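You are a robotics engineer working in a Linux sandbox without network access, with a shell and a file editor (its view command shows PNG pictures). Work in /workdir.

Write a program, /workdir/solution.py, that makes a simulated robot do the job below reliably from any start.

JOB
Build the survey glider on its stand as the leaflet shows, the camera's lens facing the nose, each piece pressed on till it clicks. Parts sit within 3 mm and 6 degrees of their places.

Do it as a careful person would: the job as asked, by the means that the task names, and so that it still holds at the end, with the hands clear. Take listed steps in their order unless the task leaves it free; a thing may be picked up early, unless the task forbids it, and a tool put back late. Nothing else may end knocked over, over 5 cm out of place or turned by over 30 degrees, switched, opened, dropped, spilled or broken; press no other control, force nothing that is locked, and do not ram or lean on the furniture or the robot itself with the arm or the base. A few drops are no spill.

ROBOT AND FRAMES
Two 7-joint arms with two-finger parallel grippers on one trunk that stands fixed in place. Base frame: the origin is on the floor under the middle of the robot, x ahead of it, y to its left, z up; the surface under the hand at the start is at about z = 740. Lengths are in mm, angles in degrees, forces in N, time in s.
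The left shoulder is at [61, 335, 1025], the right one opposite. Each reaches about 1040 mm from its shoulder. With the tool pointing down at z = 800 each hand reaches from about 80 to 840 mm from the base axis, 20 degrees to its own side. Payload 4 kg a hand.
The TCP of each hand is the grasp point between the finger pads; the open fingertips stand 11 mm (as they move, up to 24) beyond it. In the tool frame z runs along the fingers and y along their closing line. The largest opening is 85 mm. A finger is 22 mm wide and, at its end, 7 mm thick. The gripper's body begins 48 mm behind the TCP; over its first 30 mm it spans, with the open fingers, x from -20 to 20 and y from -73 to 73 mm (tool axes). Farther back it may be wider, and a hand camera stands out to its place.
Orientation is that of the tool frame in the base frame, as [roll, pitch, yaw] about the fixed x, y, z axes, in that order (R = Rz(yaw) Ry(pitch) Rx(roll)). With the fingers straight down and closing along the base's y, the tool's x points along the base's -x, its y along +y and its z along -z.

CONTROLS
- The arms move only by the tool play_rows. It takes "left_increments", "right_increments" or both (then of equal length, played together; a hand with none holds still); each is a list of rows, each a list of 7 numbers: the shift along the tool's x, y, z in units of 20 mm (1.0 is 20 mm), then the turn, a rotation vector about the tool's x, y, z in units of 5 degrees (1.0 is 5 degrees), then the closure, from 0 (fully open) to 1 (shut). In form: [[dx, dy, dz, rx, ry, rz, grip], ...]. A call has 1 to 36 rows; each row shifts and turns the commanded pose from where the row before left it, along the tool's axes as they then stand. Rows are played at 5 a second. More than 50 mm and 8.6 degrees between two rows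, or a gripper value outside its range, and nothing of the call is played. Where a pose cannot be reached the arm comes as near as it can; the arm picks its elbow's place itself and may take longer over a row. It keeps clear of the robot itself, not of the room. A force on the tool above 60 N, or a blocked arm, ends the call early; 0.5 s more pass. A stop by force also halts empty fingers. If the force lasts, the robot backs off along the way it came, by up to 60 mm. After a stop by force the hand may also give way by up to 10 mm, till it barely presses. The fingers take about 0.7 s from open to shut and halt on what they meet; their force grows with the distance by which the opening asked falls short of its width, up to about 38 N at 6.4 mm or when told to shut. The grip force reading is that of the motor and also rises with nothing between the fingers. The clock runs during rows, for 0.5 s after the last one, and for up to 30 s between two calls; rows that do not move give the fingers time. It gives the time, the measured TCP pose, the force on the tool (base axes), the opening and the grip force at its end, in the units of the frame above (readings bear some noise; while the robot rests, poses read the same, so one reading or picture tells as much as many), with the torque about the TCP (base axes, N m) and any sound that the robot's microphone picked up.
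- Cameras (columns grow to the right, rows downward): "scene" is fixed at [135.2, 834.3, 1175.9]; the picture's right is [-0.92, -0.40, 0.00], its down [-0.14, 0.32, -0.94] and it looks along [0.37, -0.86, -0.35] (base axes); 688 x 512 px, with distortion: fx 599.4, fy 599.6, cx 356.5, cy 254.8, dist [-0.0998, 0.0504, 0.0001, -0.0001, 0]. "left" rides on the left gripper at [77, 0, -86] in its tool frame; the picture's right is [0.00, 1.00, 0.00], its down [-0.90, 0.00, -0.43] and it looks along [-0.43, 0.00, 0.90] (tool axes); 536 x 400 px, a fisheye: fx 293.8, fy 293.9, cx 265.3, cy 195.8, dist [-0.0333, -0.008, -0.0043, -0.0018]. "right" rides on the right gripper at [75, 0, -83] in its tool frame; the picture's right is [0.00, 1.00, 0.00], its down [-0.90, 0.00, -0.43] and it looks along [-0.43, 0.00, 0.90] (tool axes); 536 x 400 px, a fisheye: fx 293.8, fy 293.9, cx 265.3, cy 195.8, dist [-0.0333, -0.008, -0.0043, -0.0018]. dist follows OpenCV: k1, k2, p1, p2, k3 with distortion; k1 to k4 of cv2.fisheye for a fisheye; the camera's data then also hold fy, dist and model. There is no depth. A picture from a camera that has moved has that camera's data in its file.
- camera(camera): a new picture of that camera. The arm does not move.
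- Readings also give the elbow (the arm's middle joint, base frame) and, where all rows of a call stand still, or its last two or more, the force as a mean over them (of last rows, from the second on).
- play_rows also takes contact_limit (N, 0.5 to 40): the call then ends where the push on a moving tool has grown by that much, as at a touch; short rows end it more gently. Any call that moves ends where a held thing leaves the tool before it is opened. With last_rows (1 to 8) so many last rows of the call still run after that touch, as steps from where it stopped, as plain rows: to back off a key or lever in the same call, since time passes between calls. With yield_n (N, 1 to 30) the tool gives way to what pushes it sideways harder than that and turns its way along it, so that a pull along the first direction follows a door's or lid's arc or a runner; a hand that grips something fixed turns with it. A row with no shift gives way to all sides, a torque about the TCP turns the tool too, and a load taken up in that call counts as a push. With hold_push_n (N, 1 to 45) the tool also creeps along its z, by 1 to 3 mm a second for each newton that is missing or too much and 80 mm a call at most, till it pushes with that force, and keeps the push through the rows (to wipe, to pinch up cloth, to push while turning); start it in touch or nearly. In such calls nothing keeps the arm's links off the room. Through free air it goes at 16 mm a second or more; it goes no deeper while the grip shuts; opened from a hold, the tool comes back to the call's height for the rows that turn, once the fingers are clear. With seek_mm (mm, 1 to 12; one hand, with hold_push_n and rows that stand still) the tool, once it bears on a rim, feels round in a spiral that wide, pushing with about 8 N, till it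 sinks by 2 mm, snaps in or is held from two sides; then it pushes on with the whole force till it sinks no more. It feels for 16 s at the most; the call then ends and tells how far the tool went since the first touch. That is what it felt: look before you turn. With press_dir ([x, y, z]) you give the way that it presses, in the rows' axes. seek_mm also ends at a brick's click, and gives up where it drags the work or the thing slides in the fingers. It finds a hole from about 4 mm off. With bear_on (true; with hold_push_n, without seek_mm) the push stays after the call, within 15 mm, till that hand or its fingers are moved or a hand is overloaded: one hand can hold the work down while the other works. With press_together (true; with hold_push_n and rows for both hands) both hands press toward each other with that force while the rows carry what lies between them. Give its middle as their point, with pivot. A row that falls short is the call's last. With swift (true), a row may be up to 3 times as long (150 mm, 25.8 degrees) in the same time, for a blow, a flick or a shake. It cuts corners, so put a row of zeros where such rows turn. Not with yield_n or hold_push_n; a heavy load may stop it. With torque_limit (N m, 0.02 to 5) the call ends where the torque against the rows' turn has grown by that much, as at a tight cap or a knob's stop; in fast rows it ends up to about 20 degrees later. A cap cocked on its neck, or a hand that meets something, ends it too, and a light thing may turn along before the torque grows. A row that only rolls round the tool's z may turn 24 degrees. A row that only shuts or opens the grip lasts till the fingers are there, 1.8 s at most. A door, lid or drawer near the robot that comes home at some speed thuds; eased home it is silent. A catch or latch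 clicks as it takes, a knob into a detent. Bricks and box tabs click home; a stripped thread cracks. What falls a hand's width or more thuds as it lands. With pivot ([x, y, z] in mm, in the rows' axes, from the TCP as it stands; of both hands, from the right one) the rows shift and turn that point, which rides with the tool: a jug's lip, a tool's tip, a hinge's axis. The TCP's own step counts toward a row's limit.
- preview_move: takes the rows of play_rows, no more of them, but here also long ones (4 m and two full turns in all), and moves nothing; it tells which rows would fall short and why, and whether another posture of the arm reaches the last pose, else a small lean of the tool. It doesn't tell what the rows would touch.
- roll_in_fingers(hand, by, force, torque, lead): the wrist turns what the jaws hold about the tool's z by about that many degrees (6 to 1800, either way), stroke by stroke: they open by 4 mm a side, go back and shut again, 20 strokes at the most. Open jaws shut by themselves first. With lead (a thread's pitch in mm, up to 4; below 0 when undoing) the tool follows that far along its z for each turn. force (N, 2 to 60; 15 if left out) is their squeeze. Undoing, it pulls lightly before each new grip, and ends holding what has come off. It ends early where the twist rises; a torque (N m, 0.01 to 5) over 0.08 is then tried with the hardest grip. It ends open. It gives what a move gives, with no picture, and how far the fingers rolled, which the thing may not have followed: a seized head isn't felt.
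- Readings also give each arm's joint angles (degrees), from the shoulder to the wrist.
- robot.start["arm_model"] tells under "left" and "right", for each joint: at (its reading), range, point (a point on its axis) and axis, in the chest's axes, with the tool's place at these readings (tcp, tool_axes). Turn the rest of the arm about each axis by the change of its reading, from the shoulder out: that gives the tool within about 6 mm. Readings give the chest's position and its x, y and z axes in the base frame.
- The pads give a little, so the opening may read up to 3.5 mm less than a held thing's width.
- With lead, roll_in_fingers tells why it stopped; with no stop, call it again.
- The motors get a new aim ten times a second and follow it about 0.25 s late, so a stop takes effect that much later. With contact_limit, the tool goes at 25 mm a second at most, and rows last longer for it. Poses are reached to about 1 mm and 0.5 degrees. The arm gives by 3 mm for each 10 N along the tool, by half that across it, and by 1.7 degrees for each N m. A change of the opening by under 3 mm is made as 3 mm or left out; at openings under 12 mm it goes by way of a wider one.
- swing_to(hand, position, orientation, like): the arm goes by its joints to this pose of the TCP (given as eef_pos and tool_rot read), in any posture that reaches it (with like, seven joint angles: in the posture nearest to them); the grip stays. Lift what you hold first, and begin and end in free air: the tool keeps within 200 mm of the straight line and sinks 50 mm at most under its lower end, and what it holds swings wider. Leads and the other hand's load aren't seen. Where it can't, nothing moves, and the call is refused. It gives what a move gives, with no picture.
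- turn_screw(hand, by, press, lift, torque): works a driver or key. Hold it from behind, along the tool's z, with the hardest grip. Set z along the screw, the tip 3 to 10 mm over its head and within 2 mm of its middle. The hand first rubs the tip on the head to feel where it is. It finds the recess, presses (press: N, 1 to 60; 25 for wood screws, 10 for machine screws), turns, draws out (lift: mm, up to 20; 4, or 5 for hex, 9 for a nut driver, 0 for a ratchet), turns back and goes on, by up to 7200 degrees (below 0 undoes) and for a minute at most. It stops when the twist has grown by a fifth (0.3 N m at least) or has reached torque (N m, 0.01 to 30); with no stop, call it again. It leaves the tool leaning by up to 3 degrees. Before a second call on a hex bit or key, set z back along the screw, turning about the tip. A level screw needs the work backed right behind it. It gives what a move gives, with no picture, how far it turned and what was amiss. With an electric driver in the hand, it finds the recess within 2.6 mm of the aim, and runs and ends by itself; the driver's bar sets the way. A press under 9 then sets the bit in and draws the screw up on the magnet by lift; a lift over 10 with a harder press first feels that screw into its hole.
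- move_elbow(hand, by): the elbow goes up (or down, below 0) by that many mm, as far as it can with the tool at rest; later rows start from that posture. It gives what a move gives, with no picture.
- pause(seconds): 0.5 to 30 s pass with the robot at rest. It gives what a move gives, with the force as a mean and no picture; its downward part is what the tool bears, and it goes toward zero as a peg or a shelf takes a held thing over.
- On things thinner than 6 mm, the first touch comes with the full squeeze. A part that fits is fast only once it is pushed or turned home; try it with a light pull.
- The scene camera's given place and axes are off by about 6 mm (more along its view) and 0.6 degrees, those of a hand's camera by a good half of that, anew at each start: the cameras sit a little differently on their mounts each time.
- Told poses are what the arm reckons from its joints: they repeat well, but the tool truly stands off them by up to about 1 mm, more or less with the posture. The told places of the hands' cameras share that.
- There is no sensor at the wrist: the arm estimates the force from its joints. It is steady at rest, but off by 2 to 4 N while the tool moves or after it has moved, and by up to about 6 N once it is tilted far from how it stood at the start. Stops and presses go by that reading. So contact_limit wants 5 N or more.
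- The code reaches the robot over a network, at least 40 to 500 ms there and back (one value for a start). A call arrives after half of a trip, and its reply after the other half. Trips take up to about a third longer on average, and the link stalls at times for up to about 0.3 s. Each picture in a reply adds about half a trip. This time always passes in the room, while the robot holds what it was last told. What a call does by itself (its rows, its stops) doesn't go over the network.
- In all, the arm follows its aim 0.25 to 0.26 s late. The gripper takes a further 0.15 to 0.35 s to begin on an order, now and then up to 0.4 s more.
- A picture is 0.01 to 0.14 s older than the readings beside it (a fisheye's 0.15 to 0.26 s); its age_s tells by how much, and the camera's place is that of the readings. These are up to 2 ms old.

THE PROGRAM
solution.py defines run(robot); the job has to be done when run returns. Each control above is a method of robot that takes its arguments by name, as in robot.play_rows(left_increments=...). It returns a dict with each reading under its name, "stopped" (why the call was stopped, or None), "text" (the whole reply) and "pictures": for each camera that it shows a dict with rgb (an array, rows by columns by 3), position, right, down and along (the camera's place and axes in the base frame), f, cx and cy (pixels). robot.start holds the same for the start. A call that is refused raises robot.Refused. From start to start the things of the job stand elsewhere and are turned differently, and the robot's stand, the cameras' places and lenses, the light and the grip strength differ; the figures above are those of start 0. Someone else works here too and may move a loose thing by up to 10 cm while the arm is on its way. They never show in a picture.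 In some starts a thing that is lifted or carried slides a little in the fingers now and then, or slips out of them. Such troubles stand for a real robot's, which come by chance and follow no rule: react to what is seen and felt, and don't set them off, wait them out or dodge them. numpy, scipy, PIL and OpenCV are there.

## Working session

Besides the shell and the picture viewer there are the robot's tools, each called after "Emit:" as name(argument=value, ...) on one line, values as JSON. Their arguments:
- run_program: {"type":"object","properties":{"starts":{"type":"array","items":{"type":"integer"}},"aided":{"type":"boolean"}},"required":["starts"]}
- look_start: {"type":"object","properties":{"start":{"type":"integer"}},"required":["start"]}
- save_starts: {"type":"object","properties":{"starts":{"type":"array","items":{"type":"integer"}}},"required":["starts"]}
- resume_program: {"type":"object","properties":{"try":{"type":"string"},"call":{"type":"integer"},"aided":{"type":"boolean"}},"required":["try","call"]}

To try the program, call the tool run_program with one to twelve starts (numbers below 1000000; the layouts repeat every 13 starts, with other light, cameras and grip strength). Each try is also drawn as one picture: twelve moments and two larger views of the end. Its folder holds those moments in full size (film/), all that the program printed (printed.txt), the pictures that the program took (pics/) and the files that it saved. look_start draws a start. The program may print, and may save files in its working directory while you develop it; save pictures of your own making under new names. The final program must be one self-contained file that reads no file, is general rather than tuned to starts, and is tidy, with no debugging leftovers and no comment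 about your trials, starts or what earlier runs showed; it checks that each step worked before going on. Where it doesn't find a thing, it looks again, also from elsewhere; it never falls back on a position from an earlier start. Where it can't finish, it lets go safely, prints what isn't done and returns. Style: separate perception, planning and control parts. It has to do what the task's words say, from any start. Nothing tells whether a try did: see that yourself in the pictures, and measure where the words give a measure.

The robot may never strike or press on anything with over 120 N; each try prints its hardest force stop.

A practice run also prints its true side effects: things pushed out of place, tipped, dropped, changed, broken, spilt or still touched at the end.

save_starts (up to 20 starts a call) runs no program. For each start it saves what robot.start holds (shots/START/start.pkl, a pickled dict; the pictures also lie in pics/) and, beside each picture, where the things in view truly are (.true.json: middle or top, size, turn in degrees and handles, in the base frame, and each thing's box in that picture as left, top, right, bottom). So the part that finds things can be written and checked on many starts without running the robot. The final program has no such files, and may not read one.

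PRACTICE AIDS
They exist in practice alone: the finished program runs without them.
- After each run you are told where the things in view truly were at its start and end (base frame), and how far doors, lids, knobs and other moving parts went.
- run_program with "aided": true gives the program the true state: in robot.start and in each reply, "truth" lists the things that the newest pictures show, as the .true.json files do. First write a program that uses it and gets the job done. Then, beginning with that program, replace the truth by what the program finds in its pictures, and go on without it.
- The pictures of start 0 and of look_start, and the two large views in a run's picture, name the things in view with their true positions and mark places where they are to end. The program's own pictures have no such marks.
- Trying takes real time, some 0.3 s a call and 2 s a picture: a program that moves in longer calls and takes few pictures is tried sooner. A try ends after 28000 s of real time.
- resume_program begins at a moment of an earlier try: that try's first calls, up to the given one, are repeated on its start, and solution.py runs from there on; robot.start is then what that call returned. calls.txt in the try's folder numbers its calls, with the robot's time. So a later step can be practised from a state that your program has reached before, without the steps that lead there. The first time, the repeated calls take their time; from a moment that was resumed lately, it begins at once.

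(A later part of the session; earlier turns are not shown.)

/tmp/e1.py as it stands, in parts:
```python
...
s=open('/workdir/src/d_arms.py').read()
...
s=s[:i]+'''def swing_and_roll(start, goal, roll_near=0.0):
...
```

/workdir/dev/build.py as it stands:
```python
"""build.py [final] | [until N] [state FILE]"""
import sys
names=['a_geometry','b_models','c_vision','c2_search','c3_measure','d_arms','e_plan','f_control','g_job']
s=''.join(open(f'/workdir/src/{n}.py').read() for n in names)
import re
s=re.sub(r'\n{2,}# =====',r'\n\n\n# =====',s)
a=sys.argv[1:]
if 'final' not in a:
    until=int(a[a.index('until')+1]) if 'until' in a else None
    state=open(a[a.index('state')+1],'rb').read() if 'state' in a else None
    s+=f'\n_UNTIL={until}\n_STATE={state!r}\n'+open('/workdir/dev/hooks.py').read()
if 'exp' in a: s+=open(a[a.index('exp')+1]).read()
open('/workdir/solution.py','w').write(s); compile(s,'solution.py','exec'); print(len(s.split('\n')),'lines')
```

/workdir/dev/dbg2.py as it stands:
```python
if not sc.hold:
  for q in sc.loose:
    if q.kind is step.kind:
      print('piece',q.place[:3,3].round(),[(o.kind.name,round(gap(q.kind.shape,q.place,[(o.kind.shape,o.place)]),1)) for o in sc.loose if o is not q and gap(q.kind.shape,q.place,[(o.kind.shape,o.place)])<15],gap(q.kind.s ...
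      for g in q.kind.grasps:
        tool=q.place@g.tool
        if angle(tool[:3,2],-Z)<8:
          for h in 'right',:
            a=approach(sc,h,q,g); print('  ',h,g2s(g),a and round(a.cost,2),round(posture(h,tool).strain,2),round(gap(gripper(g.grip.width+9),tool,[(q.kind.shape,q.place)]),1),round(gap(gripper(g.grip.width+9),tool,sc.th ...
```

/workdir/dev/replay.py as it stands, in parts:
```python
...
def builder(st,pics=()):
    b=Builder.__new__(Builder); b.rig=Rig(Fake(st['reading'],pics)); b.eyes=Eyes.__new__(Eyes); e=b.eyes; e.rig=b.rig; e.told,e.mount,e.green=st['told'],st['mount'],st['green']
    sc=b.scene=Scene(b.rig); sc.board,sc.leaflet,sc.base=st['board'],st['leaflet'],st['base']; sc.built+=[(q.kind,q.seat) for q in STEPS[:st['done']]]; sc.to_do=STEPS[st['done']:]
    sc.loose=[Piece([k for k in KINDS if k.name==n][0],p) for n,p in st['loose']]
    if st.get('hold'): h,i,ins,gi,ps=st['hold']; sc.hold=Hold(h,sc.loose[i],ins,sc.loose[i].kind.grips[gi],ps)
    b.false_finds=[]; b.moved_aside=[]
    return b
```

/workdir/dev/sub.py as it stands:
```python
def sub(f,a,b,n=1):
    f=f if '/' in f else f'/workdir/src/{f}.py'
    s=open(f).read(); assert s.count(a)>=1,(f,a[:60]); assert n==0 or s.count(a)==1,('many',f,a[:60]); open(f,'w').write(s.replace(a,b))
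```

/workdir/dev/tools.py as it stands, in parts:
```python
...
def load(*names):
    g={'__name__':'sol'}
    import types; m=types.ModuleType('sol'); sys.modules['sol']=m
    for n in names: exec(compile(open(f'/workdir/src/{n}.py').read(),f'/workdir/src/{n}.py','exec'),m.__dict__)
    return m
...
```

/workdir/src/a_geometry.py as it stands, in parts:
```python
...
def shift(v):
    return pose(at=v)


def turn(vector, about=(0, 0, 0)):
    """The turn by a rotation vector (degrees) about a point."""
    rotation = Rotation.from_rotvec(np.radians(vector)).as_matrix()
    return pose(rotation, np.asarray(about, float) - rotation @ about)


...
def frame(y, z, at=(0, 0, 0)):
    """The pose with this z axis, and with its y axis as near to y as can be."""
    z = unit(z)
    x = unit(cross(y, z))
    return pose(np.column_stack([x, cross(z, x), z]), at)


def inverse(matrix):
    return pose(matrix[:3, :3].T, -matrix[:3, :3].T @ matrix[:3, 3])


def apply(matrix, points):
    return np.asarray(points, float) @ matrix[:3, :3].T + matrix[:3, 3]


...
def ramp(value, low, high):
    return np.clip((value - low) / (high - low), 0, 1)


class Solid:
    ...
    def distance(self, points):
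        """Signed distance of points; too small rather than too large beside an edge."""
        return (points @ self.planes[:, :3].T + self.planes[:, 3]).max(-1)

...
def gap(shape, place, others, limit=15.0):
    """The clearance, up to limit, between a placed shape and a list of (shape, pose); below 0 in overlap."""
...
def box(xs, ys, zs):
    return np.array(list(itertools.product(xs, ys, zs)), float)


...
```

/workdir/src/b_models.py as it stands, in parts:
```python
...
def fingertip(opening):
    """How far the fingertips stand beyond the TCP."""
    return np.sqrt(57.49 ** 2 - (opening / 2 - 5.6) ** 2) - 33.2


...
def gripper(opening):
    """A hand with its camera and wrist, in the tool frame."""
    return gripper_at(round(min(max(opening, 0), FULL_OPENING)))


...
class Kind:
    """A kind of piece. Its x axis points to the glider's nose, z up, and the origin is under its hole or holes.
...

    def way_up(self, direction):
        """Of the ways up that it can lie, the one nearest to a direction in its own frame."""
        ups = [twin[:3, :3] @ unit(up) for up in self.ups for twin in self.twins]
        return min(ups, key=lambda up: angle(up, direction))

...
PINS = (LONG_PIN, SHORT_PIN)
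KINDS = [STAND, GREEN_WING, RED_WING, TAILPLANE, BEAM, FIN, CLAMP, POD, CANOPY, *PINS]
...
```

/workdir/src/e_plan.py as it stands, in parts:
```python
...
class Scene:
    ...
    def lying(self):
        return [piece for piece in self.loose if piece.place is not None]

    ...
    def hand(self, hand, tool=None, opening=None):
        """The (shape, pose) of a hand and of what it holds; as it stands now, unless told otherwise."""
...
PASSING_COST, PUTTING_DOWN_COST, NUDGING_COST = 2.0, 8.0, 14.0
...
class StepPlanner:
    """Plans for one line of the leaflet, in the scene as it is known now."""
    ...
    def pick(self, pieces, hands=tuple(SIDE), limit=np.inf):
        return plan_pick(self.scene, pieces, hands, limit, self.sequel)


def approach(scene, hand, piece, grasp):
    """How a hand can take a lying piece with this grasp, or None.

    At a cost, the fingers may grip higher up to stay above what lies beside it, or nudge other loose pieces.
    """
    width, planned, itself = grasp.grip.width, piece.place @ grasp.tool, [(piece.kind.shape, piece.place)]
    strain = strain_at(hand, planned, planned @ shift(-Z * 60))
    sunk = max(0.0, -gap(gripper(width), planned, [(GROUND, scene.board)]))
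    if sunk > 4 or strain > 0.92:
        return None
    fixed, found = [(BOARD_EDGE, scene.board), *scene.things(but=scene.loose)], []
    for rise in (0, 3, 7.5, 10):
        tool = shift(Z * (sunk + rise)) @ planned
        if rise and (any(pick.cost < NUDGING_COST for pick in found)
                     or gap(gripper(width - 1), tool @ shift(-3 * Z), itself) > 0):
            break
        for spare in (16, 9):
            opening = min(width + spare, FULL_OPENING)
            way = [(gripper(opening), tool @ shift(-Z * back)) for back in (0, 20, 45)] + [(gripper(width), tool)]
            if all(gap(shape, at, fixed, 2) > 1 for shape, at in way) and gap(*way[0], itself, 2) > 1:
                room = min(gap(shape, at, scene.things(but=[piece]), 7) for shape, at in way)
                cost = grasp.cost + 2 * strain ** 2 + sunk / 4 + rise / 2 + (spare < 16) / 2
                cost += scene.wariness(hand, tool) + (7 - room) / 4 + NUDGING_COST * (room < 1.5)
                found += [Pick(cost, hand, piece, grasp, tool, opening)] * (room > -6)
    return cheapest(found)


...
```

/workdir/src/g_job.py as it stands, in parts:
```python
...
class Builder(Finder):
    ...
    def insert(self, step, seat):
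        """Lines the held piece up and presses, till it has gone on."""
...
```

```bash
cd /workdir && cat > dev/bite.py <<'E'
import sys; sys.path.insert(0,'/workdir/dev')
from views import *
def bite(shape,tool,width,pen=.5):
    out=[]
    for side in (-1,1):
        P=apply(tool,box(np.arange(-10.5,11),(side*(width/2-pen),),fingertip(width)-np.arange(.25,37,.5)))
        out.append((np.min([s.distance(P) for s in shape.solids],0)<0).sum()/2)
    return out
for k in KINDS[1:]:
    print(k.name)
    for g in k.grips:
        row=[]
        for lean in (0,10,-10,20,-20,32,-32,44,-44):
            tips=frame(g.closing,g.pointing,g.tips)@shift(-Z*11*abs(np.sin(np.radians(lean))))
            tool=tips@turn(Y*lean)@shift(-Z*fingertip(g.width))
            row.append(f'{min(bite(k.shape,tool,g.width,.5 if k in PINS else 1)):4.0f}')
        print('  ',g.use,'XYZ'[np.abs(g.closing).argmax()],f'{str(g.tips):22s}',f'{g.width:5.1f}',' '.join(row))
E
python3 dev/bite.py
```

```text
green-tipped wing
   2 X (0, -5, 4)              38.6  138  130   96  122   66  132   42  151   27
   2 X (0, -10, 4)             38.6  195  186  152  180  116  178   82  178   54
   0 X (-2.5, -75, 0)          50.0   22   20   20   10   10    8    8    6    6
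   1 X (-2.5, -75, 12)         50.0   22   25   25   27   27   24   23   22   21
   0 X (-4.5, -130, 0)         44.0   22   20   21   10   11    8    8    6    7
   1 X (-4.5, -130, 12)        44.0   22   26   26   28   28   24   24   22   22
red-tipped wing
   2 X (0, 5, 11.5)            38.6  109   82   90   56   68   44   48   41   48
   2 X (0, 10, 11.5)           38.6  122   94  100   66   76   46   64   44   60
   0 X (-2.5, 75, 0)           50.0   22   20   20   10   10    8    8    6    6
   1 X (-2.5, 75, 12)          50.0   22   25   25   27   27   23   24   21   22
   0 X (-4.5, 130, 0)          44.0   22   21   20   11   10    8    8    7    6
   1 X (-4.5, 130, 12)         44.0   22   26   26   28   28   24   24   22   22
tailplane
   2 Y (0, 0, 9.5)             18.6  209  174  174  139  139  104  104   89   89
   2 X (0, 0, 4)               38.6  120  108  108   92   92   76   76   61   61
   1 X (0, 0, 14)              38.6  112   98   98   82   82   66   66   52   52
beam
   2 Y (5, 0, 4)               18.6  330  292  292  264  263  240  240  225  225
   2 Y (-15, 0, 4)             18.6  330  292  292  263  263  240  240  225  225
   2 Y (25, 0, 4)              18.6  330  292  293  264  264  240  240  225  226
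   1 Y (-45, 0, 4)             18.6  330  292  292  263  264  240  240  225  225
   1 Y (-45, 0, 15)            18.6  330  292  292  263  263  240  240  225  225
   1 Z (-45, -5.5, 9.5)        19.0  330  288  288  258  258  234  234  218  218
   1 Z (-45, 5.5, 9.5)         19.0  330  288  288  258  258  234  234  218  218
   1 Y (60, 0, 4)              18.6  330  292  292  263  263  240  240  225  225
   1 Y (60, 0, 15)             18.6  330  292  292  263  263  240  240  225  225
   1 Z (60, -5.5, 9.5)         19.0  330  288  288  258  258  234  234  218  218
   1 Z (60, 5.5, 9.5)          19.0  330  288  288  258  258  234  234  218  218
fin
   2 Y (0, 0, 5)               18.6  330  292  292  258  258  222  222  189  189
   2 Y (-3, 0, 21.5)            5.4  691  572  754  454  809  368  764  317  672
   1 X (0, -6.5, 7)            38.6  144  152  136  138  104  112   66   92   48
   1 X (0, 6.5, 7)             38.6  144  136  152  104  138   66  112   48   92
   0 Z (-12, -3, 34.8)         69.7   65   64   40   49   10   36    2   32    0
   0 Z (-12, 3, 34.8)          69.7   65   40   64   10   49    2   36    0   32
wing clamp
   2 Y (0, 0, 4)               18.6  330  297  297  264  264  224  224  194  194
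   2 X (0, 0, 4)               38.6  120  108  108   92   92   76   76   61   61
   1 X (0, -6, 6)              38.6  136  142  124  127   88  104   51   86   36
   0 Z (0, -6, 9.6)            19.2  340  298  298  266  266  235  235  212  212
camera pod
   2 Y (0, 0, 5)               25.8  528  488  488  433  433  380  380  342  342
   2 Y (0, 0, 15)              25.8  308  270  270  235  235  195  195  165  165
   0 X (3.75, 0, 8)            35.5  178  180  180  170  170  142  142  118  118
   1 X (3.75, 0, 24)           35.5  167  145  145  120  120   88   88   70   70
   1 Y (0, 0, 10)              25.8  209  172  172  137  137  102  102   86   86
   1 Y (-9, 0, -1)             25.8  225  154  252  108  282   70  322   42  376
   0 Z (-9, 0, 14.7)           28.7  506  458  458  401  401  350  350  314  314
   1 X (3.75, -7, 12)          35.5  154  158  118  154   85  144   52  138   24
   1 X (3.75, 7, 12)           35.5  154  118  158   85  154   52  144   24  138
   0 Z (0, -8, 14.7)           28.7  462  422  422  377  377  332  332  300  300
   0 Z (0, 8, 14.7)            28.7  462  422  422  377  377  332  332  300  300
canopy
   2 Y (0, 0, 3)               23.2  242  210  210  180  180  150  150  124  124
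   2 Y (0, 0, 7)               23.2  178  148  148  118  118   90   90   72   72
   1 X (0, -7, 7)              39.2  116  118  112  106   94   82   61   64   45
   0 Z (0, -7, 14.3)           28.7  148  149  149  122  122   88   88   70   70
   1 X (0, 0, 17)              39.2  101  103  103   90   90   77   77   64   64
long pin
   2 Y (0, 0, 24)              11.8  142  152  152  135  135   92   92   72   72
   2 Y (4, 0, 24)              11.8  142  146  154   88  150   54  133   34  108
   1 X (0, -4.5, 5)            11.8   64   72   61   60   30   48   12   47    6
   1 X (0, -4.5, 1)            11.8   48   54   44   52   15   46    2   40    0
   1 Y (0, 0, 16.5)            11.8   66   64   64   55   55   46   46   38   38
   0 X (0, -4.5, 34)           11.8   88   93   93   63   65   46   52   40   47
   0 X (0, -4.5, 54.6)         11.8   64   61   72   30   60   12   46    6   40
   0 Z (0, -4, 29.8)           59.6   96   75   75   56   56   34   34   24   24
   0 Z (8, -4, 29.8)           59.6   76   76   48   72   22   68    0   65    0
   0 Z (-8, -4, 29.8)          59.6   76   48   76   22   72    0   68    0   65
short pin
   2 Y (0, 0, 24)              11.8   62   60   60   52   52   42   42   35   35
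   2 Y (4, 0, 24)              11.8   62   56   63   45   59   32   54   16   54
   1 X (0, -4.5, 5)            11.8   64   72   61   60   30   48   12   47    6
   1 X (0, -4.5, 1)            11.8   48   54   44   52   15   46    2   40    0
   1 Y (0, 0, 16.5)            11.8   66   64   64   55   55   46   46   38   38
   0 X (0, -4.5, 34)           11.8   64   65   76   33   64   15   52    8   47
   0 X (0, -4.5, 34.6)         11.8   64   61   72   30   60   12   48    6   47
   0 Z (0, -4, 19.8)           39.6   96   75   75   56   56   34   34   24   24
   0 Z (8, -4, 19.8)           39.6   76   76   48   72   22   68    0   65    0
   0 Z (-8, -4, 19.8)          39.6   76   48   76   22   72    0   68    0   65
```

```bash
cd /workdir && cat runs/0{19,20,21,24,29}_*/log.txt | grep " take " | grep "pin" | sed -E 's/.*(long|short) pin \[[^]]*\] (.*) c[0-9.]+ open([0-9]+).*/\1 \2/' | sort | uniq -c | sort -rn; cat runs/0{19,20,21,24,29}_*/log.txt | grep "closed" | grep "for 11.8" | awk '{print $4}' | sort -n | uniq -c
```

```text
    130 long (0, -4.5, 5)X lean0
     58 short (0, -4.5, 5)X lean0
     10 long (0, -4.5, 5)X lean-20
     10 long (0, -4.5, 5)X lean-10
      7 long (0, -4.5, 1)X lean0
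      6 long (0, -4.5, 54.6)X lean0
      6 long (-8, -4, 29.8)Z lean0
      5 long (0, 0, 24)Y lean0
      5 long (0, -4.5, 5)X lean10
      5 long (0, -4.5, 34)X lean0
      4 short (8, -4, 19.8)Z lean0
      4 short (0, -4.5, 5)X lean-20
      3 short (0, -4.5, 5)X lean-10
      3 short (0, -4.5, 34)X lean0
      3 short (0, -4.5, 1)X lean0
      3 short (0, -4.5, 1)X lean-10
      3 long (0, -4, 29.8)Z lean0
      2 short (0, 0, 24)Y lean20
      2 short (0, -4.5, 1)X lean-20
      2 long (0, -4.5, 5)X lean20
      2 long (0, -4.5, 1)X lean-20
      1 short (8, -4, 19.8)Z lean20
      1 short (8, -4, 19.8)Z lean10
      1 short (8, -4, 19.8)Z lean-10
      1 short (0, 0, 24)Y lean10
      1 short (0, -4, 19.8)Z lean0
      1 long (8, -4, 29.8)Z lean0
      1 long (0, 0, 24)Y lean-10
      1 long (0, 0, 16.5)Y lean-10
      1 long (0, -4.5, 54.6)X lean-20
      1 long (0, -4.5, 1)X lean20
      1 long (-8, -4, 29.8)Z lean10
      1 long (-8, -4, 29.8)Z lean-44
      1 long (-8, -4, 29.8)Z lean-20
      1  762.0   EXC take Mishap('the short pin is no longer where it was seen')
      1  437.6   EXC take Mishap('the short pin is no longer where it was seen')
      1  370.6   EXC take Mishap('the long pin is no longer where it was seen')
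      1  194.5   EXC take Mishap('the long pin is no longer where it was seen')
      1  140.7   EXC take Mishap('the long pin is no longer where it was seen')
      1 10.8
     91 11.5
    147 11.6
     76 11.7
      7 11.8
     22 11.9
     66 12.0
     39 12.1
```

```bash
cd /workdir && cat dev/plan2.py; cat dev/sub.py; cat dev/views.py | head -60; sed -i 's/.5 if k in PINS else 1/.5/' dev/bite.py; python3 dev/bite.py | awk '{print}' | head -62
```

```text
from tools import *
S=load('a_geometry','b_models','c_vision','c2_search','d_arms','e_plan'); from sol import *
plan_route=lambda *a:next(routes(*a),None)
class Arms:
    def __init__(s): s.t={h:home(h) for h in SIDE}; s.o={h:85 for h in SIDE}; s.q={}
    def tool(s,h): return s.t[h]
    def opening(s,h): return s.o[h]
    def joints(s,h):
        if h not in s.q or s.q[h][0] is not s.t[h]: s.q[h]=(s.t[h],posture(h,s.t[h]).joints)
        return s.q[h][1]
mount=pose(frame(np.array([-.9,0,-.43]),np.array([-.43,0,.9]))[:3,:3],(77,0,-86))
def g2s(g): return f"g{g.family[0].tips if 1 else ''}{'XYZ'[np.abs(g.grip.closing).argmax()]} l{g.family[1]}"
def why(h):
    q=arms.joints(h); o=arms.t[other(h)]; print('WHY',h,arms.t[h][:3,3].round(),arms.t[h][:3,2].round(2),q.round(),'other',o[:3,3].round(),posture(other(h),o).wrist.round(),posture(other(h),o).elbow.round(),'own wrist',posture(h,arms.t[h]).wrist.round(),arms_touch({h:arms.t[h],other(h):o}))
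    for T in between(arms.t[h],home(h),40,12)[1:]:
        q2=follow(h,q,[T]); print('   ',None if q2 is None else q2.round(),round(min(gap(s_,p_,sc.obstacles()+sc.hand(other(h))) for s_,p_ in sc.hand(h,T,85))),arms_touch({h:T,other(h):o}))
        if q2 is None: break
        q=q2
    print('start room',gap(gripper(85),arms.t[h],sc.obstacles()+sc.hand(other(h))))
    sys.exit()
for st in map(int,sys.argv[1:]):
    board,leaf,res=pickle.load(open(f'v/det{st}.pkl','rb')); arms=Arms(); sc=Scene(arms); sc.board,sc.leaflet=board,leaf
    for n,p in res:
        if n=='stand': sc.base=p@shift(Z*POST_HEIGHT)
        else: [q for q in sc.loose if q.kind.name==n and q.place is None][0].place=p
    print('== start',st); moved=[]
    def go(h,goal,op=None):
        global line
        t=time.time(); r=plan_route(sc,h,goal,max(arms.o[h],op or 0))
        if r is None and not (sc.hold and sc.hold.hand!=h) and apart(arms.t[other(h)],home(other(h)))[0]>5: line+=' park'; go(other(h),home(other(h))); r=plan_route(sc,h,goal,max(arms.o[h],op or 0))
        if r is None and apart(arms.t[h],home(h))[0]>5: line+=' SELFPARK'+str(plan_route(sc,h,home(h),85) is not None); why(h); arms.t[h]=home(h); r=plan_route(sc,h,goal,max(arms.o[h],op or 0))
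        if r is None and os.environ.get('WHY'):
            q=arms.joints(h); print('WHY',h,'goal',goal[:3,3].round(),goal[:3,2].round(2),posture(h,goal).joints.round(),round(posture(h,goal).strain,2),'touch',arms_touch({h:goal,other(h):arms.t[other(h)]}))
            for T in between(arms.t[h],goal,20,6)[1:]:
                q2=follow(h,q,[T]); print('   ',None if q2 is None else q2.round(),round(min(gap(s_,p_,sc.obstacles()+sc.hand(other(h))) for s_,p_ in sc.hand(h,T,max(arms.o[h],op or 0)))),arms_touch({h:T,other(h):arms.t[other(h)]}))
                if q2 is None: break
                q=q2
        0; line+=f" [{'NONE' if r is None else len(r)}{'L' if r and any(abs(l)>180 for _,l in r) else ''}{' %.0fs'%(time.time()-t) if time.time()-t>2 else ''}]"; arms.t[h]=goal; arms.o[h]=op or arms.o[h]
    for step in STEPS:
        t0=time.time(); line=f'{step.name[:18]:18}'
        for it in range(12):
            pl=StepPlanner(sc,step)
            if os.environ.get('DBG') and os.environ['DBG'] in step.name: exec(open('dev/dbg2.py').read())
            if not sc.hold:
                mine=[q for q in sc.loose if q.kind is step.kind]; p=pl.pick(mine); aside=overshadowed(sc,step,[q for q in sc.loose if q not in mine and q not in moved])
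                if not aside and (not p or p.cost>NUDGING_COST): aside=blocking(sc,mine,[q for q in sc.loose if q not in moved])
                if aside: p=plan_pick(sc,[aside]); moved.append(aside); line+=' ASIDE '+aside.kind.name
                if not p: line+=' NO PICK'; break
                line+=f" pick {p.hand[0]} {g2s(p.grasp)} c{p.cost:.1f}"; go(other(p.hand),home(other(p.hand)),85); go(p.hand,backed_off(p.tool,p.opening,sc.things()),p.opening)
                sc.hold=Hold(p.hand,p.piece,inverse(p.tool)@p.piece.place,p.grasp.grip); p.piece.place=None; arms.t[p.hand]=shift(Z*35)@p.tool; arms.o[p.hand]=p.grasp.grip.width; continue
            H=sc.hold; h=H.hand
            if not aside and H.grip.use==PRESSING and (s:=pl.seating(h,H.inside,H.grip.width)):
                tool=sc.base@s.seat@inverse(H.inside); line+=f" seat {h[0]} c{s.cost:.1f}"; go(h,shift(Z*(step.stroke+15))@tool)
                v=next(viewpoints(sc,other(h),mount,apply(sc.base@s.seat,Z*(step.stroke+8)),apply(arms.t[h],mount[:3,3])),None)
                if v is None: line+=' NO VIEW'
                else: line+=f" v{posture(other(h),v).strain:.1f}"; go(other(h),v,85)
                if step.kind is BEAM: sc.base=sc.base@s.seat
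                sc.to_do.remove(step); sc.built.append((step.kind,step.seat)); sc.loose.remove(H.piece); sc.hold=None; arms.t[h]=shift(Z*70)@tool; arms.o[h]=H.grip.width+10; go(other(h),home(other(h))); break
            if not aside and H.grip.use and (m:=pl.meeting(h,H.inside,H.grip.width,arms.t[h][:3,3])):
                line+=f" meet {g2s(m.grasp)} c{m.cost:.1f} z{m.place[2,3]:.0f}"; go(h,m.place@inverse(H.inside)); go(other(h),m.place@m.grasp.tool@shift(-Z*65),m.grasp.grip.width+14)
                arms.t[other(h)]=m.place@m.grasp.tool; arms.o[other(h)]=m.grasp.grip.width; arms.t[h]=arms.t[h]@shift(-Z*60); arms.o[h]=H.grip.width+12; sc.hold=Hold(other(h),H.piece,inverse(m.grasp.tool),m.grasp.grip); continue
            _p=StepPlanner.pick
            def pp(self,pcs,*a,**k):
                r=_p(self,pcs,*a,**k)
                if r is None and os.environ.get('PD'): print('fail',pcs[0].place.round(2)[:3].tolist(),(lambda q:q and (q.cost,g2s(q.grasp)))(_p(self,pcs)))
                return r
            StepPlanner.pick=pp; r=plan_put_down(sc); StepPlanner.pick=_p; line+=' PUTDOWN' 
            if r is None: line+=' NONE'; break
            go(h,shift(Z*25)@r@inverse(H.inside)); H.piece.place=r; sc.hold=None
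        import re
        if os.environ.get('ALL') or re.search(r'NO|SELF|PUT|c([5-9]|\d\d)\.|l-?[12]0|\ds\]',line) or time.time()-t0>6: print(line,f'({time.time()-t0:.0f}s)',flush=True)
def sub(f,a,b,n=1):
    f=f if '/' in f else f'/workdir/src/{f}.py'
    s=open(f).read(); assert s.count(a)>=1,(f,a[:60]); assert n==0 or s.count(a)==1,('many',f,a[:60]); open(f,'w').write(s.replace(a,b))
from replay import *
from PIL import Image
class RunData:
    def __init__(s,run):
        s.d=run_dir(run); s.st=pickle.load(open(sorted(glob.glob(s.d+'/state_*.pkl'))[0],'rb'))
        s.reads=[r for n,k,r in records(s.d+'/calls.pkl')]; s.times={int(l.split()[0]):float(l.split()[1]) for l in open(s.d+'/calls.txt') if l.split()[0].isdigit()}
        s.pics={int(os.path.basename(f).split('_')[0]):f[:-5] for f in glob.glob(s.d+'/pics/*.json') if not os.path.basename(f).startswith('000')}
        cams=[int(l.split()[0]) for l in open(s.d+'/calls.txt') if 'camera' in l and l.split()[0].isdigit()]; s.pics=dict(zip(cams[-len(s.pics):] if len(cams)>len(s.pics)+3 else cams,[s.pics[n] for n in sorted(s.pics)]))
    def view(s,n):
        f=s.pics[n]; h=f.split('_')[-1]; p=json.load(open(f+'.json')); p['rgb']=np.array(Image.open(f+'.png').convert('RGB'))
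        r=[r for r in s.reads if r['t']<=s.times[n]][-1]; b=builder({**s.st,'reading':r}); v=b.eyes.view(h,p); v.n=n; v.hand=h; return v
    def after(s,t,count=1):
        """views taken just after the reading at time t"""
        return [s.view(n) for n in sorted(s.pics) if s.times[n]>=t-.05][:count] if 0 else [s.view(n) for n in [n for n in sorted(s.pics) if s.times[n]>=t-.05][:count]]
    def state(s,t):
        best=None
        for f in sorted(glob.glob(s.d+'/state_*.pkl')+glob.glob(s.d+'/mishap_*.pkl')):
            st=pickle.load(open(f,'rb'))
            if st['reading']['t']<=t and (best is None or st['reading']['t']>=best['reading']['t']): best=st
        return best
green-tipped wing
   2 X (0, -5, 4)              38.6  126  122   84  120   57  132   35  151   22
   2 X (0, -10, 4)             38.6  189  183  146  180  111  178   78  178   49
   0 X (-2.5, -75, 0)          50.0   13    8   14    0    9    0    6    0    6
   1 X (-2.5, -75, 12)         50.0   13   15   12   16   12   18    8   18    4
   0 X (-4.5, -130, 0)         44.0   22   18   18    7   10    0    8    0    6
   1 X (-4.5, -130, 12)        44.0   22   24   22   24   22   22   16   20    9
red-tipped wing
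   2 X (0, 5, 11.5)            38.6   93   64   77   41   62   31   47   30   48
   2 X (0, 10, 11.5)           38.6  114   86   94   57   74   38   64   34   60
   0 X (-2.5, 75, 0)           50.0   13   14    8    9    0    6    0    6    0
   1 X (-2.5, 75, 12)          50.0   13   12   15   12   16    8   18    4   18
   0 X (-4.5, 130, 0)          44.0   22   18   18   10    7    8    0    6    0
   1 X (-4.5, 130, 12)         44.0   22   22   24   22   24   16   22    9   20
tailplane
   2 Y (0, 0, 9.5)             18.6  209  174  174  138  138  100  100   84   84
   2 X (0, 0, 4)               38.6   90   76   76   64   64   54   54   42   42
   1 X (0, 0, 14)              38.6   84   69   69   58   58   46   46   36   36
beam
   2 Y (5, 0, 4)               18.6  330  292  292  263  263  240  240  225  225
   2 Y (-15, 0, 4)             18.6  330  292  292  263  263  240  240  225  225
   2 Y (25, 0, 4)              18.6  330  292  293  263  263  240  240  225  225
   1 Y (-45, 0, 4)             18.6  330  292  292  263  263  240  240  225  225
   1 Y (-45, 0, 15)            18.6  330  292  292  263  263  240  240  225  225
   1 Z (-45, -5.5, 9.5)        19.0  330  288  288  258  258  234  234  218  218
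   1 Z (-45, 5.5, 9.5)         19.0  330  288  288  258  258  234  234  218  218
   1 Y (60, 0, 4)              18.6  330  292  292  263  263  240  240  225  225
   1 Y (60, 0, 15)             18.6  330  292  292  263  263  240  240  225  225
   1 Z (60, -5.5, 9.5)         19.0  330  288  288  258  258  234  234  218  218
   1 Z (60, 5.5, 9.5)          19.0  330  288  288  258  258  234  234  218  218
fin
   2 Y (0, 0, 5)               18.6  330  292  292  250  250  212  212  178  178
   2 Y (-3, 0, 21.5)            5.4  691  572  754  454  809  368  764  317  672
   1 X (0, -6.5, 7)            38.6  108  108   99  102   78   78   46   68   35
   1 X (0, 6.5, 7)             38.6  108   99  108   78  102   46   78   35   68
   0 Z (-12, -3, 34.8)         69.7   65   62   39   48   10   36    1   32    0
   0 Z (-12, 3, 34.8)          69.7   65   39   62   10   48    1   36    0   32
wing clamp
   2 Y (0, 0, 4)               18.6  330  296  296  255  255  214  214  182  182
   2 X (0, 0, 4)               38.6   90   76   76   64   64   54   54   42   42
   1 X (0, -6, 6)              38.6  102  102   93   94   66   72   34   62   24
   0 Z (0, -6, 9.6)            19.2  340  298  298  266  266  235  235  212  212
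camera pod
   2 Y (0, 0, 5)               25.8  517  474  474  418  418  367  367  330  330
   2 Y (0, 0, 15)              25.8  297  259  259  222  222  182  182  152  152
   0 X (3.75, 0, 8)            35.5  178  180  180  170  170  142  142  118  118
   1 X (3.75, 0, 24)           35.5  167  145  145  120  120   88   88   70   70
   1 Y (0, 0, 10)              25.8  209  172  172  137  137  100  100   84   84
   1 Y (-9, 0, -1)             25.8  225  152  247  108  276   69  312   42  364
   0 Z (-9, 0, 14.7)           28.7  495  441  441  385  385  334  334  298  298
   1 X (3.75, -7, 12)          35.5  154  158  118  154   85  144   52  138   24
   1 X (3.75, 7, 12)           35.5  154  118  158   85  154   52  144   24  138
   0 Z (0, -8, 14.7)           28.7  451  409  409  362  362  316  316  284  284
   0 Z (0, 8, 14.7)            28.7  451  409  409  362  362  316  316  284  284
canopy
   2 Y (0, 0, 3)               23.2  139  124  124  102  102   80   80   65   65
   2 Y (0, 0, 7)               23.2   99   78   78   60   60   43   43   29   29
   1 X (0, -7, 7)              39.2   70   70   70   65   66   44   44   30   32
   0 Z (0, -7, 14.3)           28.7  100  101  101   87   87   62   62   43   43
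   1 X (0, 0, 17)              39.2   78   68   68   63   63   55   55   46   46
long pin
   2 Y (0, 0, 24)              11.8  142  152  152  135  135   92   92   72   72
```

```bash
cd /workdir && cat runs/0{19,20,21,24,29}_*/log.txt | grep " take " | grep -v "pin\|EXC" | sed -E 's/.*take (left|right) (.*) \[[^]]*\] (.*) c[0-9.]+ open([0-9]+).*/\2 \3/' | sort | uniq -c | sort -k2,2 -k1,1rn
```

```text
     34 beam (5, 0, 4)Y lean0
      2 beam (-15, 0, 4)Y lean0
      1 beam (25, 0, 4)Y lean0
      1 beam (60, 0, 15)Y lean0
     28 camera pod (0, 0, 5)Y lean0
      8 camera pod (3.75, 0, 8)X lean0
      5 camera pod (0, 0, 5)Y lean-20
      3 camera pod (0, 0, 5)Y lean-10
      2 camera pod (0, 0, 15)Y lean0
      1 camera pod (3.75, 0, 24)X lean0
     29 canopy (0, -7, 7)X lean0
      5 canopy (0, 0, 3)Y lean0
     22 fin (0, -6.5, 7)X lean0
      7 fin (0, -6.5, 7)X lean-10
      3 fin (0, -6.5, 7)X lean-20
      3 fin (0, -6.5, 7)X lean10
      1 fin (-12, -3, 34.8)Z lean-10
      1 fin (-12, -3, 34.8)Z lean-20
      1 fin (-12, -3, 34.8)Z lean0
     29 green-tipped wing (0, -5, 4)X lean0
      4 green-tipped wing (0, -5, 4)X lean-10
     36 red-tipped wing (0, 5, 11.5)X lean0
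     28 tailplane (0, 0, 9.5)Y lean0
      7 tailplane (0, 0, 8.5)Y lean0
      4 tailplane (0, 0, 9.5)Y lean-10
      3 tailplane (0, 0, 8.5)Y lean-10
      2 tailplane (0, 0, 9.5)Y lean20
      1 tailplane (0, 0, 8.5)Y lean-20
     29 wing clamp (0, 0, 4)Y lean0
      4 wing clamp (0, 0, 4)Y lean-10
      2 wing clamp (0, 0, 4)Y lean-20
```

```bash
cd /workdir && cat > /tmp/e.py <<'E'
import sys; sys.path.insert(0,'/workdir/dev')
from sub import sub
sub('b_models','''    def way_up(self, direction):''','''    def bite(self, tool, width):
        """The area of a pad that bears on the piece, with the TCP at this pose in the piece's frame."""
        depths = fingertip(width) - np.arange(0.25, 20, 0.5)
        pads = [apply(tool, box(np.arange(-10.5, 11), [side * (width / 2 - 0.5)], depths)) for side in (-1, 1)]
        return min((np.min([solid.distance(pad) for solid in self.shape.solids], 0) < 0).sum() / 2 for pad in pads)

    def way_up(self, direction):''')
sub('e_plan','''    At a cost, the fingers may grip higher up to stay above what lies beside it, or nudge other loose pieces.
''','''    At a cost, the fingers may grip higher up to stay above what lies beside it, get only a small bite of it, or
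    nudge other loose pieces.
''')
sub('e_plan','''        if rise and (any(pick.cost < NUDGING_COST for pick in found)
                     or gap(gripper(width - 1), tool @ shift(-3 * Z), itself) > 0):
            break
''','''        if (any(pick.cost < NUDGING_COST for pick in found)
                or (bite := piece.kind.bite(inverse(piece.place) @ tool, width)) < 6):
            break
''')
sub('e_plan','''                cost = grasp.cost + 2 * strain ** 2 + sunk / 4 + rise / 2 + (spare < 16) / 2
''','''                cost = grasp.cost + 2 * strain ** 2 + sunk / 4 + rise / 2 + (spare < 16) / 2 + 8 * ramp(bite, 33, 18)
''')
E
python3 /tmp/e.py; python3 dev/build.py final; python3 dev/lint.py; cat dev/tools.py | head -40; cat dev/replay.py | head -30; ls v/det*.pkl | wc -l
```

```text
2603 lines
unused def run
unused def __post_init__
undefined set()
import sys,pickle,json,os,time
sys.path[:0]=['/workdir/src','/workdir/dev']
import numpy as np, cv2
def load(*names):
    g={'__name__':'sol'}
    import types; m=types.ModuleType('sol'); sys.modules['sol']=m
    for n in names: exec(compile(open(f'/workdir/src/{n}.py').read(),f'/workdir/src/{n}.py','exec'),m.__dict__)
    return m
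def told(p):
    M=np.array([p['right'],p['down'],p['along']],float); u,_,v=np.linalg.svd(M); T=np.eye(4); T[:3,:3]=(u@v).T; T[:3,3]=p['position']; return T
def draw(traces,px=330,pad=12,gamma=.75):
    traces=[t for t in traces if len(t.points)]
    if not traces: return np.zeros((px,px,3),np.uint8)
    v=traces[0].view; U=np.vstack([t.pixels() for t in traces]); c=(U.min(0)+U.max(0))/2; half=(U.max(0)-U.min(0)).max()/2+pad; s=px/2/half
    M=np.array([[s,0,px/2-s*c[0]],[0,s,px/2-s*c[1]]])
    im=cv2.warpAffine(v.rgb,M,(px,px),flags=cv2.INTER_CUBIC); im=(255*np.clip(im/260,0,1)**gamma).astype(np.uint8)[:,:,::-1].copy()
    for t in traces:
        for u,e,w in zip(t.pixels(),t.edges,t.trust):
            q=u*s+M[:,2]; cv2.circle(im,(int(q[0]*8),int(q[1]*8)),7,(255,0,255),-1,cv2.LINE_AA,3)
            if w>.2: q=e*s+M[:,2]; cv2.circle(im,(int(q[0]*8),int(q[1]*8)),5,(0,255,255),-1,cv2.LINE_AA,3)
    return im
def grid(ims,f,n=6):
    ims=list(ims)
    while len(ims)%n: ims.append(ims[0]*0)
    cv2.imwrite(f,np.vstack([np.hstack(ims[i:i+n]) for i in range(0,len(ims),n)]))
def label(im,t): cv2.putText(im,t,(4,14),0,.45,(0,0,0),3); cv2.putText(im,t,(4,14),0,.45,(255,255,255),1); return im
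from scipy.spatial.transform import Rotation as _R
def toolpose(r,h):
    T=np.eye(4); T[:3,:3]=_R.from_euler('xyz',r[h+'_tool_rot'],degrees=True).as_matrix(); T[:3,3]=r[h+'_eef_pos']; return T
NAMES={'glider stand':'stand','fuselage beam':'beam','long jumbo pin':'long pin','short jumbo pin':'short pin','tail fin':'fin'}
def truth(start):
    s=start if os.path.exists(f'shots/{start}') else start%13; th={}
    for c in ['scene','left','right']:
        for t in json.load(open(f'shots/{s}/pics/000_{c}.true.json'))['things']:
            if 'centre' in t: th[(t['name'],tuple(t['centre']))]={**t,'name':NAMES.get(t['name'],t['name'])}
    return list(th.values())
def make_views(S,A,cal=True):
    out=[]
    for h in('left','right'):
        B=[s for s in A if s['cam']==h]
"""helpers to replay sights offline"""
from tools import *
S=load('a_geometry','b_models','c_vision','c2_search','c3_measure','d_arms','e_plan','f_control','g_job'); from sol import *
import glob
def run_dir(p): return sorted(glob.glob(f'/workdir/runs/{p}*'))[-1]
def records(f):
    f=open(f,'rb')
    while True:
        try: yield pickle.load(f)
        except EOFError: return
class Fake:
    def __init__(s,reading,pics): s.start=reading; s.pics=list(pics)
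    def camera(s,camera):
        p=s.pics.pop(0)[camera]; return {'pictures':{camera:{**p,'rgb':cv2.imdecode(p['rgb'],1) if p['rgb'].ndim<3 else p['rgb']}}}
def builder(st,pics=()):
    b=Builder.__new__(Builder); b.rig=Rig(Fake(st['reading'],pics)); b.eyes=Eyes.__new__(Eyes); e=b.eyes; e.rig=b.rig; e.told,e.mount,e.green=st['told'],st['mount'],st['green']
    sc=b.scene=Scene(b.rig); sc.board,sc.leaflet,sc.base=st['board'],st['leaflet'],st['base']; sc.built+=[(q.kind,q.seat) for q in STEPS[:st['done']]]; sc.to_do=STEPS[st['done']:]
    sc.loose=[Piece([k for k in KINDS if k.name==n][0],p) for n,p in st['loose']]
    if st.get('hold'): h,i,ins,gi,ps=st['hold']; sc.hold=Hold(h,sc.loose[i],ins,sc.loose[i].kind.grips[gi],ps)
    b.false_finds=[]; b.moved_aside=[]
    return b
6
```

```bash
cd /workdir && cat > dev/bite2.py <<'E'
"""bite2.py RUNGLOB: picks planned in saved states, with and without the bite cost"""
from views import *
import sol
_b=Kind.bite
def g(p): return 'NONE' if not p else f"{p.hand[0]} u{p.grasp.grip.use} {p.grasp.grip.tips} l{p.grasp.family[1]} c{p.cost:.1f} b{_b(p.piece.kind,inverse(p.piece.place)@p.tool,p.grasp.grip.width):.0f}"
n=0; T=[0,0]
for f in sorted(glob.glob(f'/workdir/runs/{sys.argv[1]}/state_*.pkl')):
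    st=pickle.load(open(f,'rb'))
    if st['done']>=14 or st.get('hold') or st['base'] is None: continue
    sc=builder(st).scene; step=sc.to_do[0]; out=[]
    for i,fn in enumerate((lambda s,t,w:100*(_b(s,t,w)>5),_b)):
        Kind.bite=fn; t=time.process_time(); out.append(g(StepPlanner(sc,step).pick([p for p in sc.lying() if p.kind is step.kind]))); T[i]+=time.process_time()-t
    n+=1
    if out[0]!=out[1] or out[1]=='NONE' or int(out[1].split(' b')[-1])<33: print(f.split('runs/')[1],step.kind.name,' -> '.join(out),flush=True)
print(n,T)
E
(timeout 560 python3 dev/bite2.py '02[49]_*' > /tmp/o1.txt 2>&1 &) ; timeout 560 python3 dev/bite2.py '0[12][19]_start[0-35-9]*' > /tmp/o2.txt 2>&1; sleep 5; cat /tmp/o1.txt /tmp/o2.txt
```

```text
Traceback (most recent call last):
  File "/workdir/dev/bite2.py", line 10, in <module>
    sc=builder(st).scene; step=sc.to_do[0]; out=[]
       ~~~~~~~^^^^
  File "/workdir/dev/replay.py", line 16, in builder
    b=Builder.__new__(Builder); b.rig=Rig(Fake(st['reading'],pics)); b.eyes=Eyes.__new__(Eyes); e=b.eyes; e.rig=b.rig; e.told,e.mount,e.green=st['told'],st['mount'],st['green']
                                               ~~^^^^^^^^^^^
KeyError: 'reading'
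```

```bash
cd /workdir && sleep 20; cat /tmp/o1.txt; sed -i "s/if st\['done'\]>=14 or/if 'reading' not in st or st['done']>=14 or/" dev/bite2.py; timeout 500 python3 dev/bite2.py '021_*' 2>&1; cat /tmp/o1.txt
```

```text
024_start42/state_04.pkl long pin r u1 (0, -4.5, 5) l-20 c7.5 b22 -> r u0 (0, -4.5, 34) l0 c8.3 b88
021_start23/state_04.pkl long pin r u1 (0, -4.5, 5) l-20 c3.9 b30 -> r u1 (0, -4.5, 5) l-10 c5.0 b61
021_start23/state_11.pkl fin l u0 (-12, -3, 34.8) l-10 c11.7 b30 -> r u0 (-12, -3, 34.8) l0 c11.8 b65
021_start27/state_03.pkl long pin r u0 (0, -4, 29.8) l0 c14.1 b13 -> l u0 (8, -4, 29.8) l32 c15.8 b36
021_start27/state_04.pkl long pin NONE -> NONE
021_start39/state_04.pkl long pin r u1 (0, -4.5, 5) l-10 c5.7 b20 -> r u1 (0, -4.5, 5) l0 c5.8 b64
62 [42.43871963200002, 41.45097730700002]
024_start42/state_04.pkl long pin r u1 (0, -4.5, 5) l-20 c7.5 b22 -> r u0 (0, -4.5, 34) l0 c8.3 b88
024_start46/state_06.pkl short pin r u1 (0, -4.5, 5) l-20 c3.9 b30 -> r u1 (0, -4.5, 5) l-20 c5.2 b30
024_start47/state_06.pkl short pin r u1 (0, -4.5, 1) l-20 c5.5 b15 -> r u1 (0, -4.5, 1) l-10 c5.6 b44
```

```bash
cd /workdir && python3 dev/build.py final && cp solution.py dev/backups/solution_final_0710.py && cp -r src dev/backups/src_0710 && pgrep -fa bite2; cat /tmp/o1.txt | tail -8
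```

```text
2603 lines
25211 timeout 560 python3 dev/bite2.py 02[49]_*
024_start42/state_04.pkl long pin r u1 (0, -4.5, 5) l-20 c7.5 b22 -> r u0 (0, -4.5, 34) l0 c8.3 b88
024_start46/state_06.pkl short pin r u1 (0, -4.5, 5) l-20 c3.9 b30 -> r u1 (0, -4.5, 5) l-20 c5.2 b30
024_start47/state_06.pkl short pin r u1 (0, -4.5, 1) l-20 c5.5 b15 -> r u1 (0, -4.5, 1) l-10 c5.6 b44
029_start49/state_04.pkl long pin r u1 (0, -4.5, 5) l-20 c3.9 b30 -> r u1 (0, -4.5, 5) l-10 c5.1 b61
029_start49/state_06.pkl short pin r u1 (0, -4.5, 5) l-20 c5.0 b30 -> r u1 (0, -4.5, 5) l-10 c5.1 b61
```

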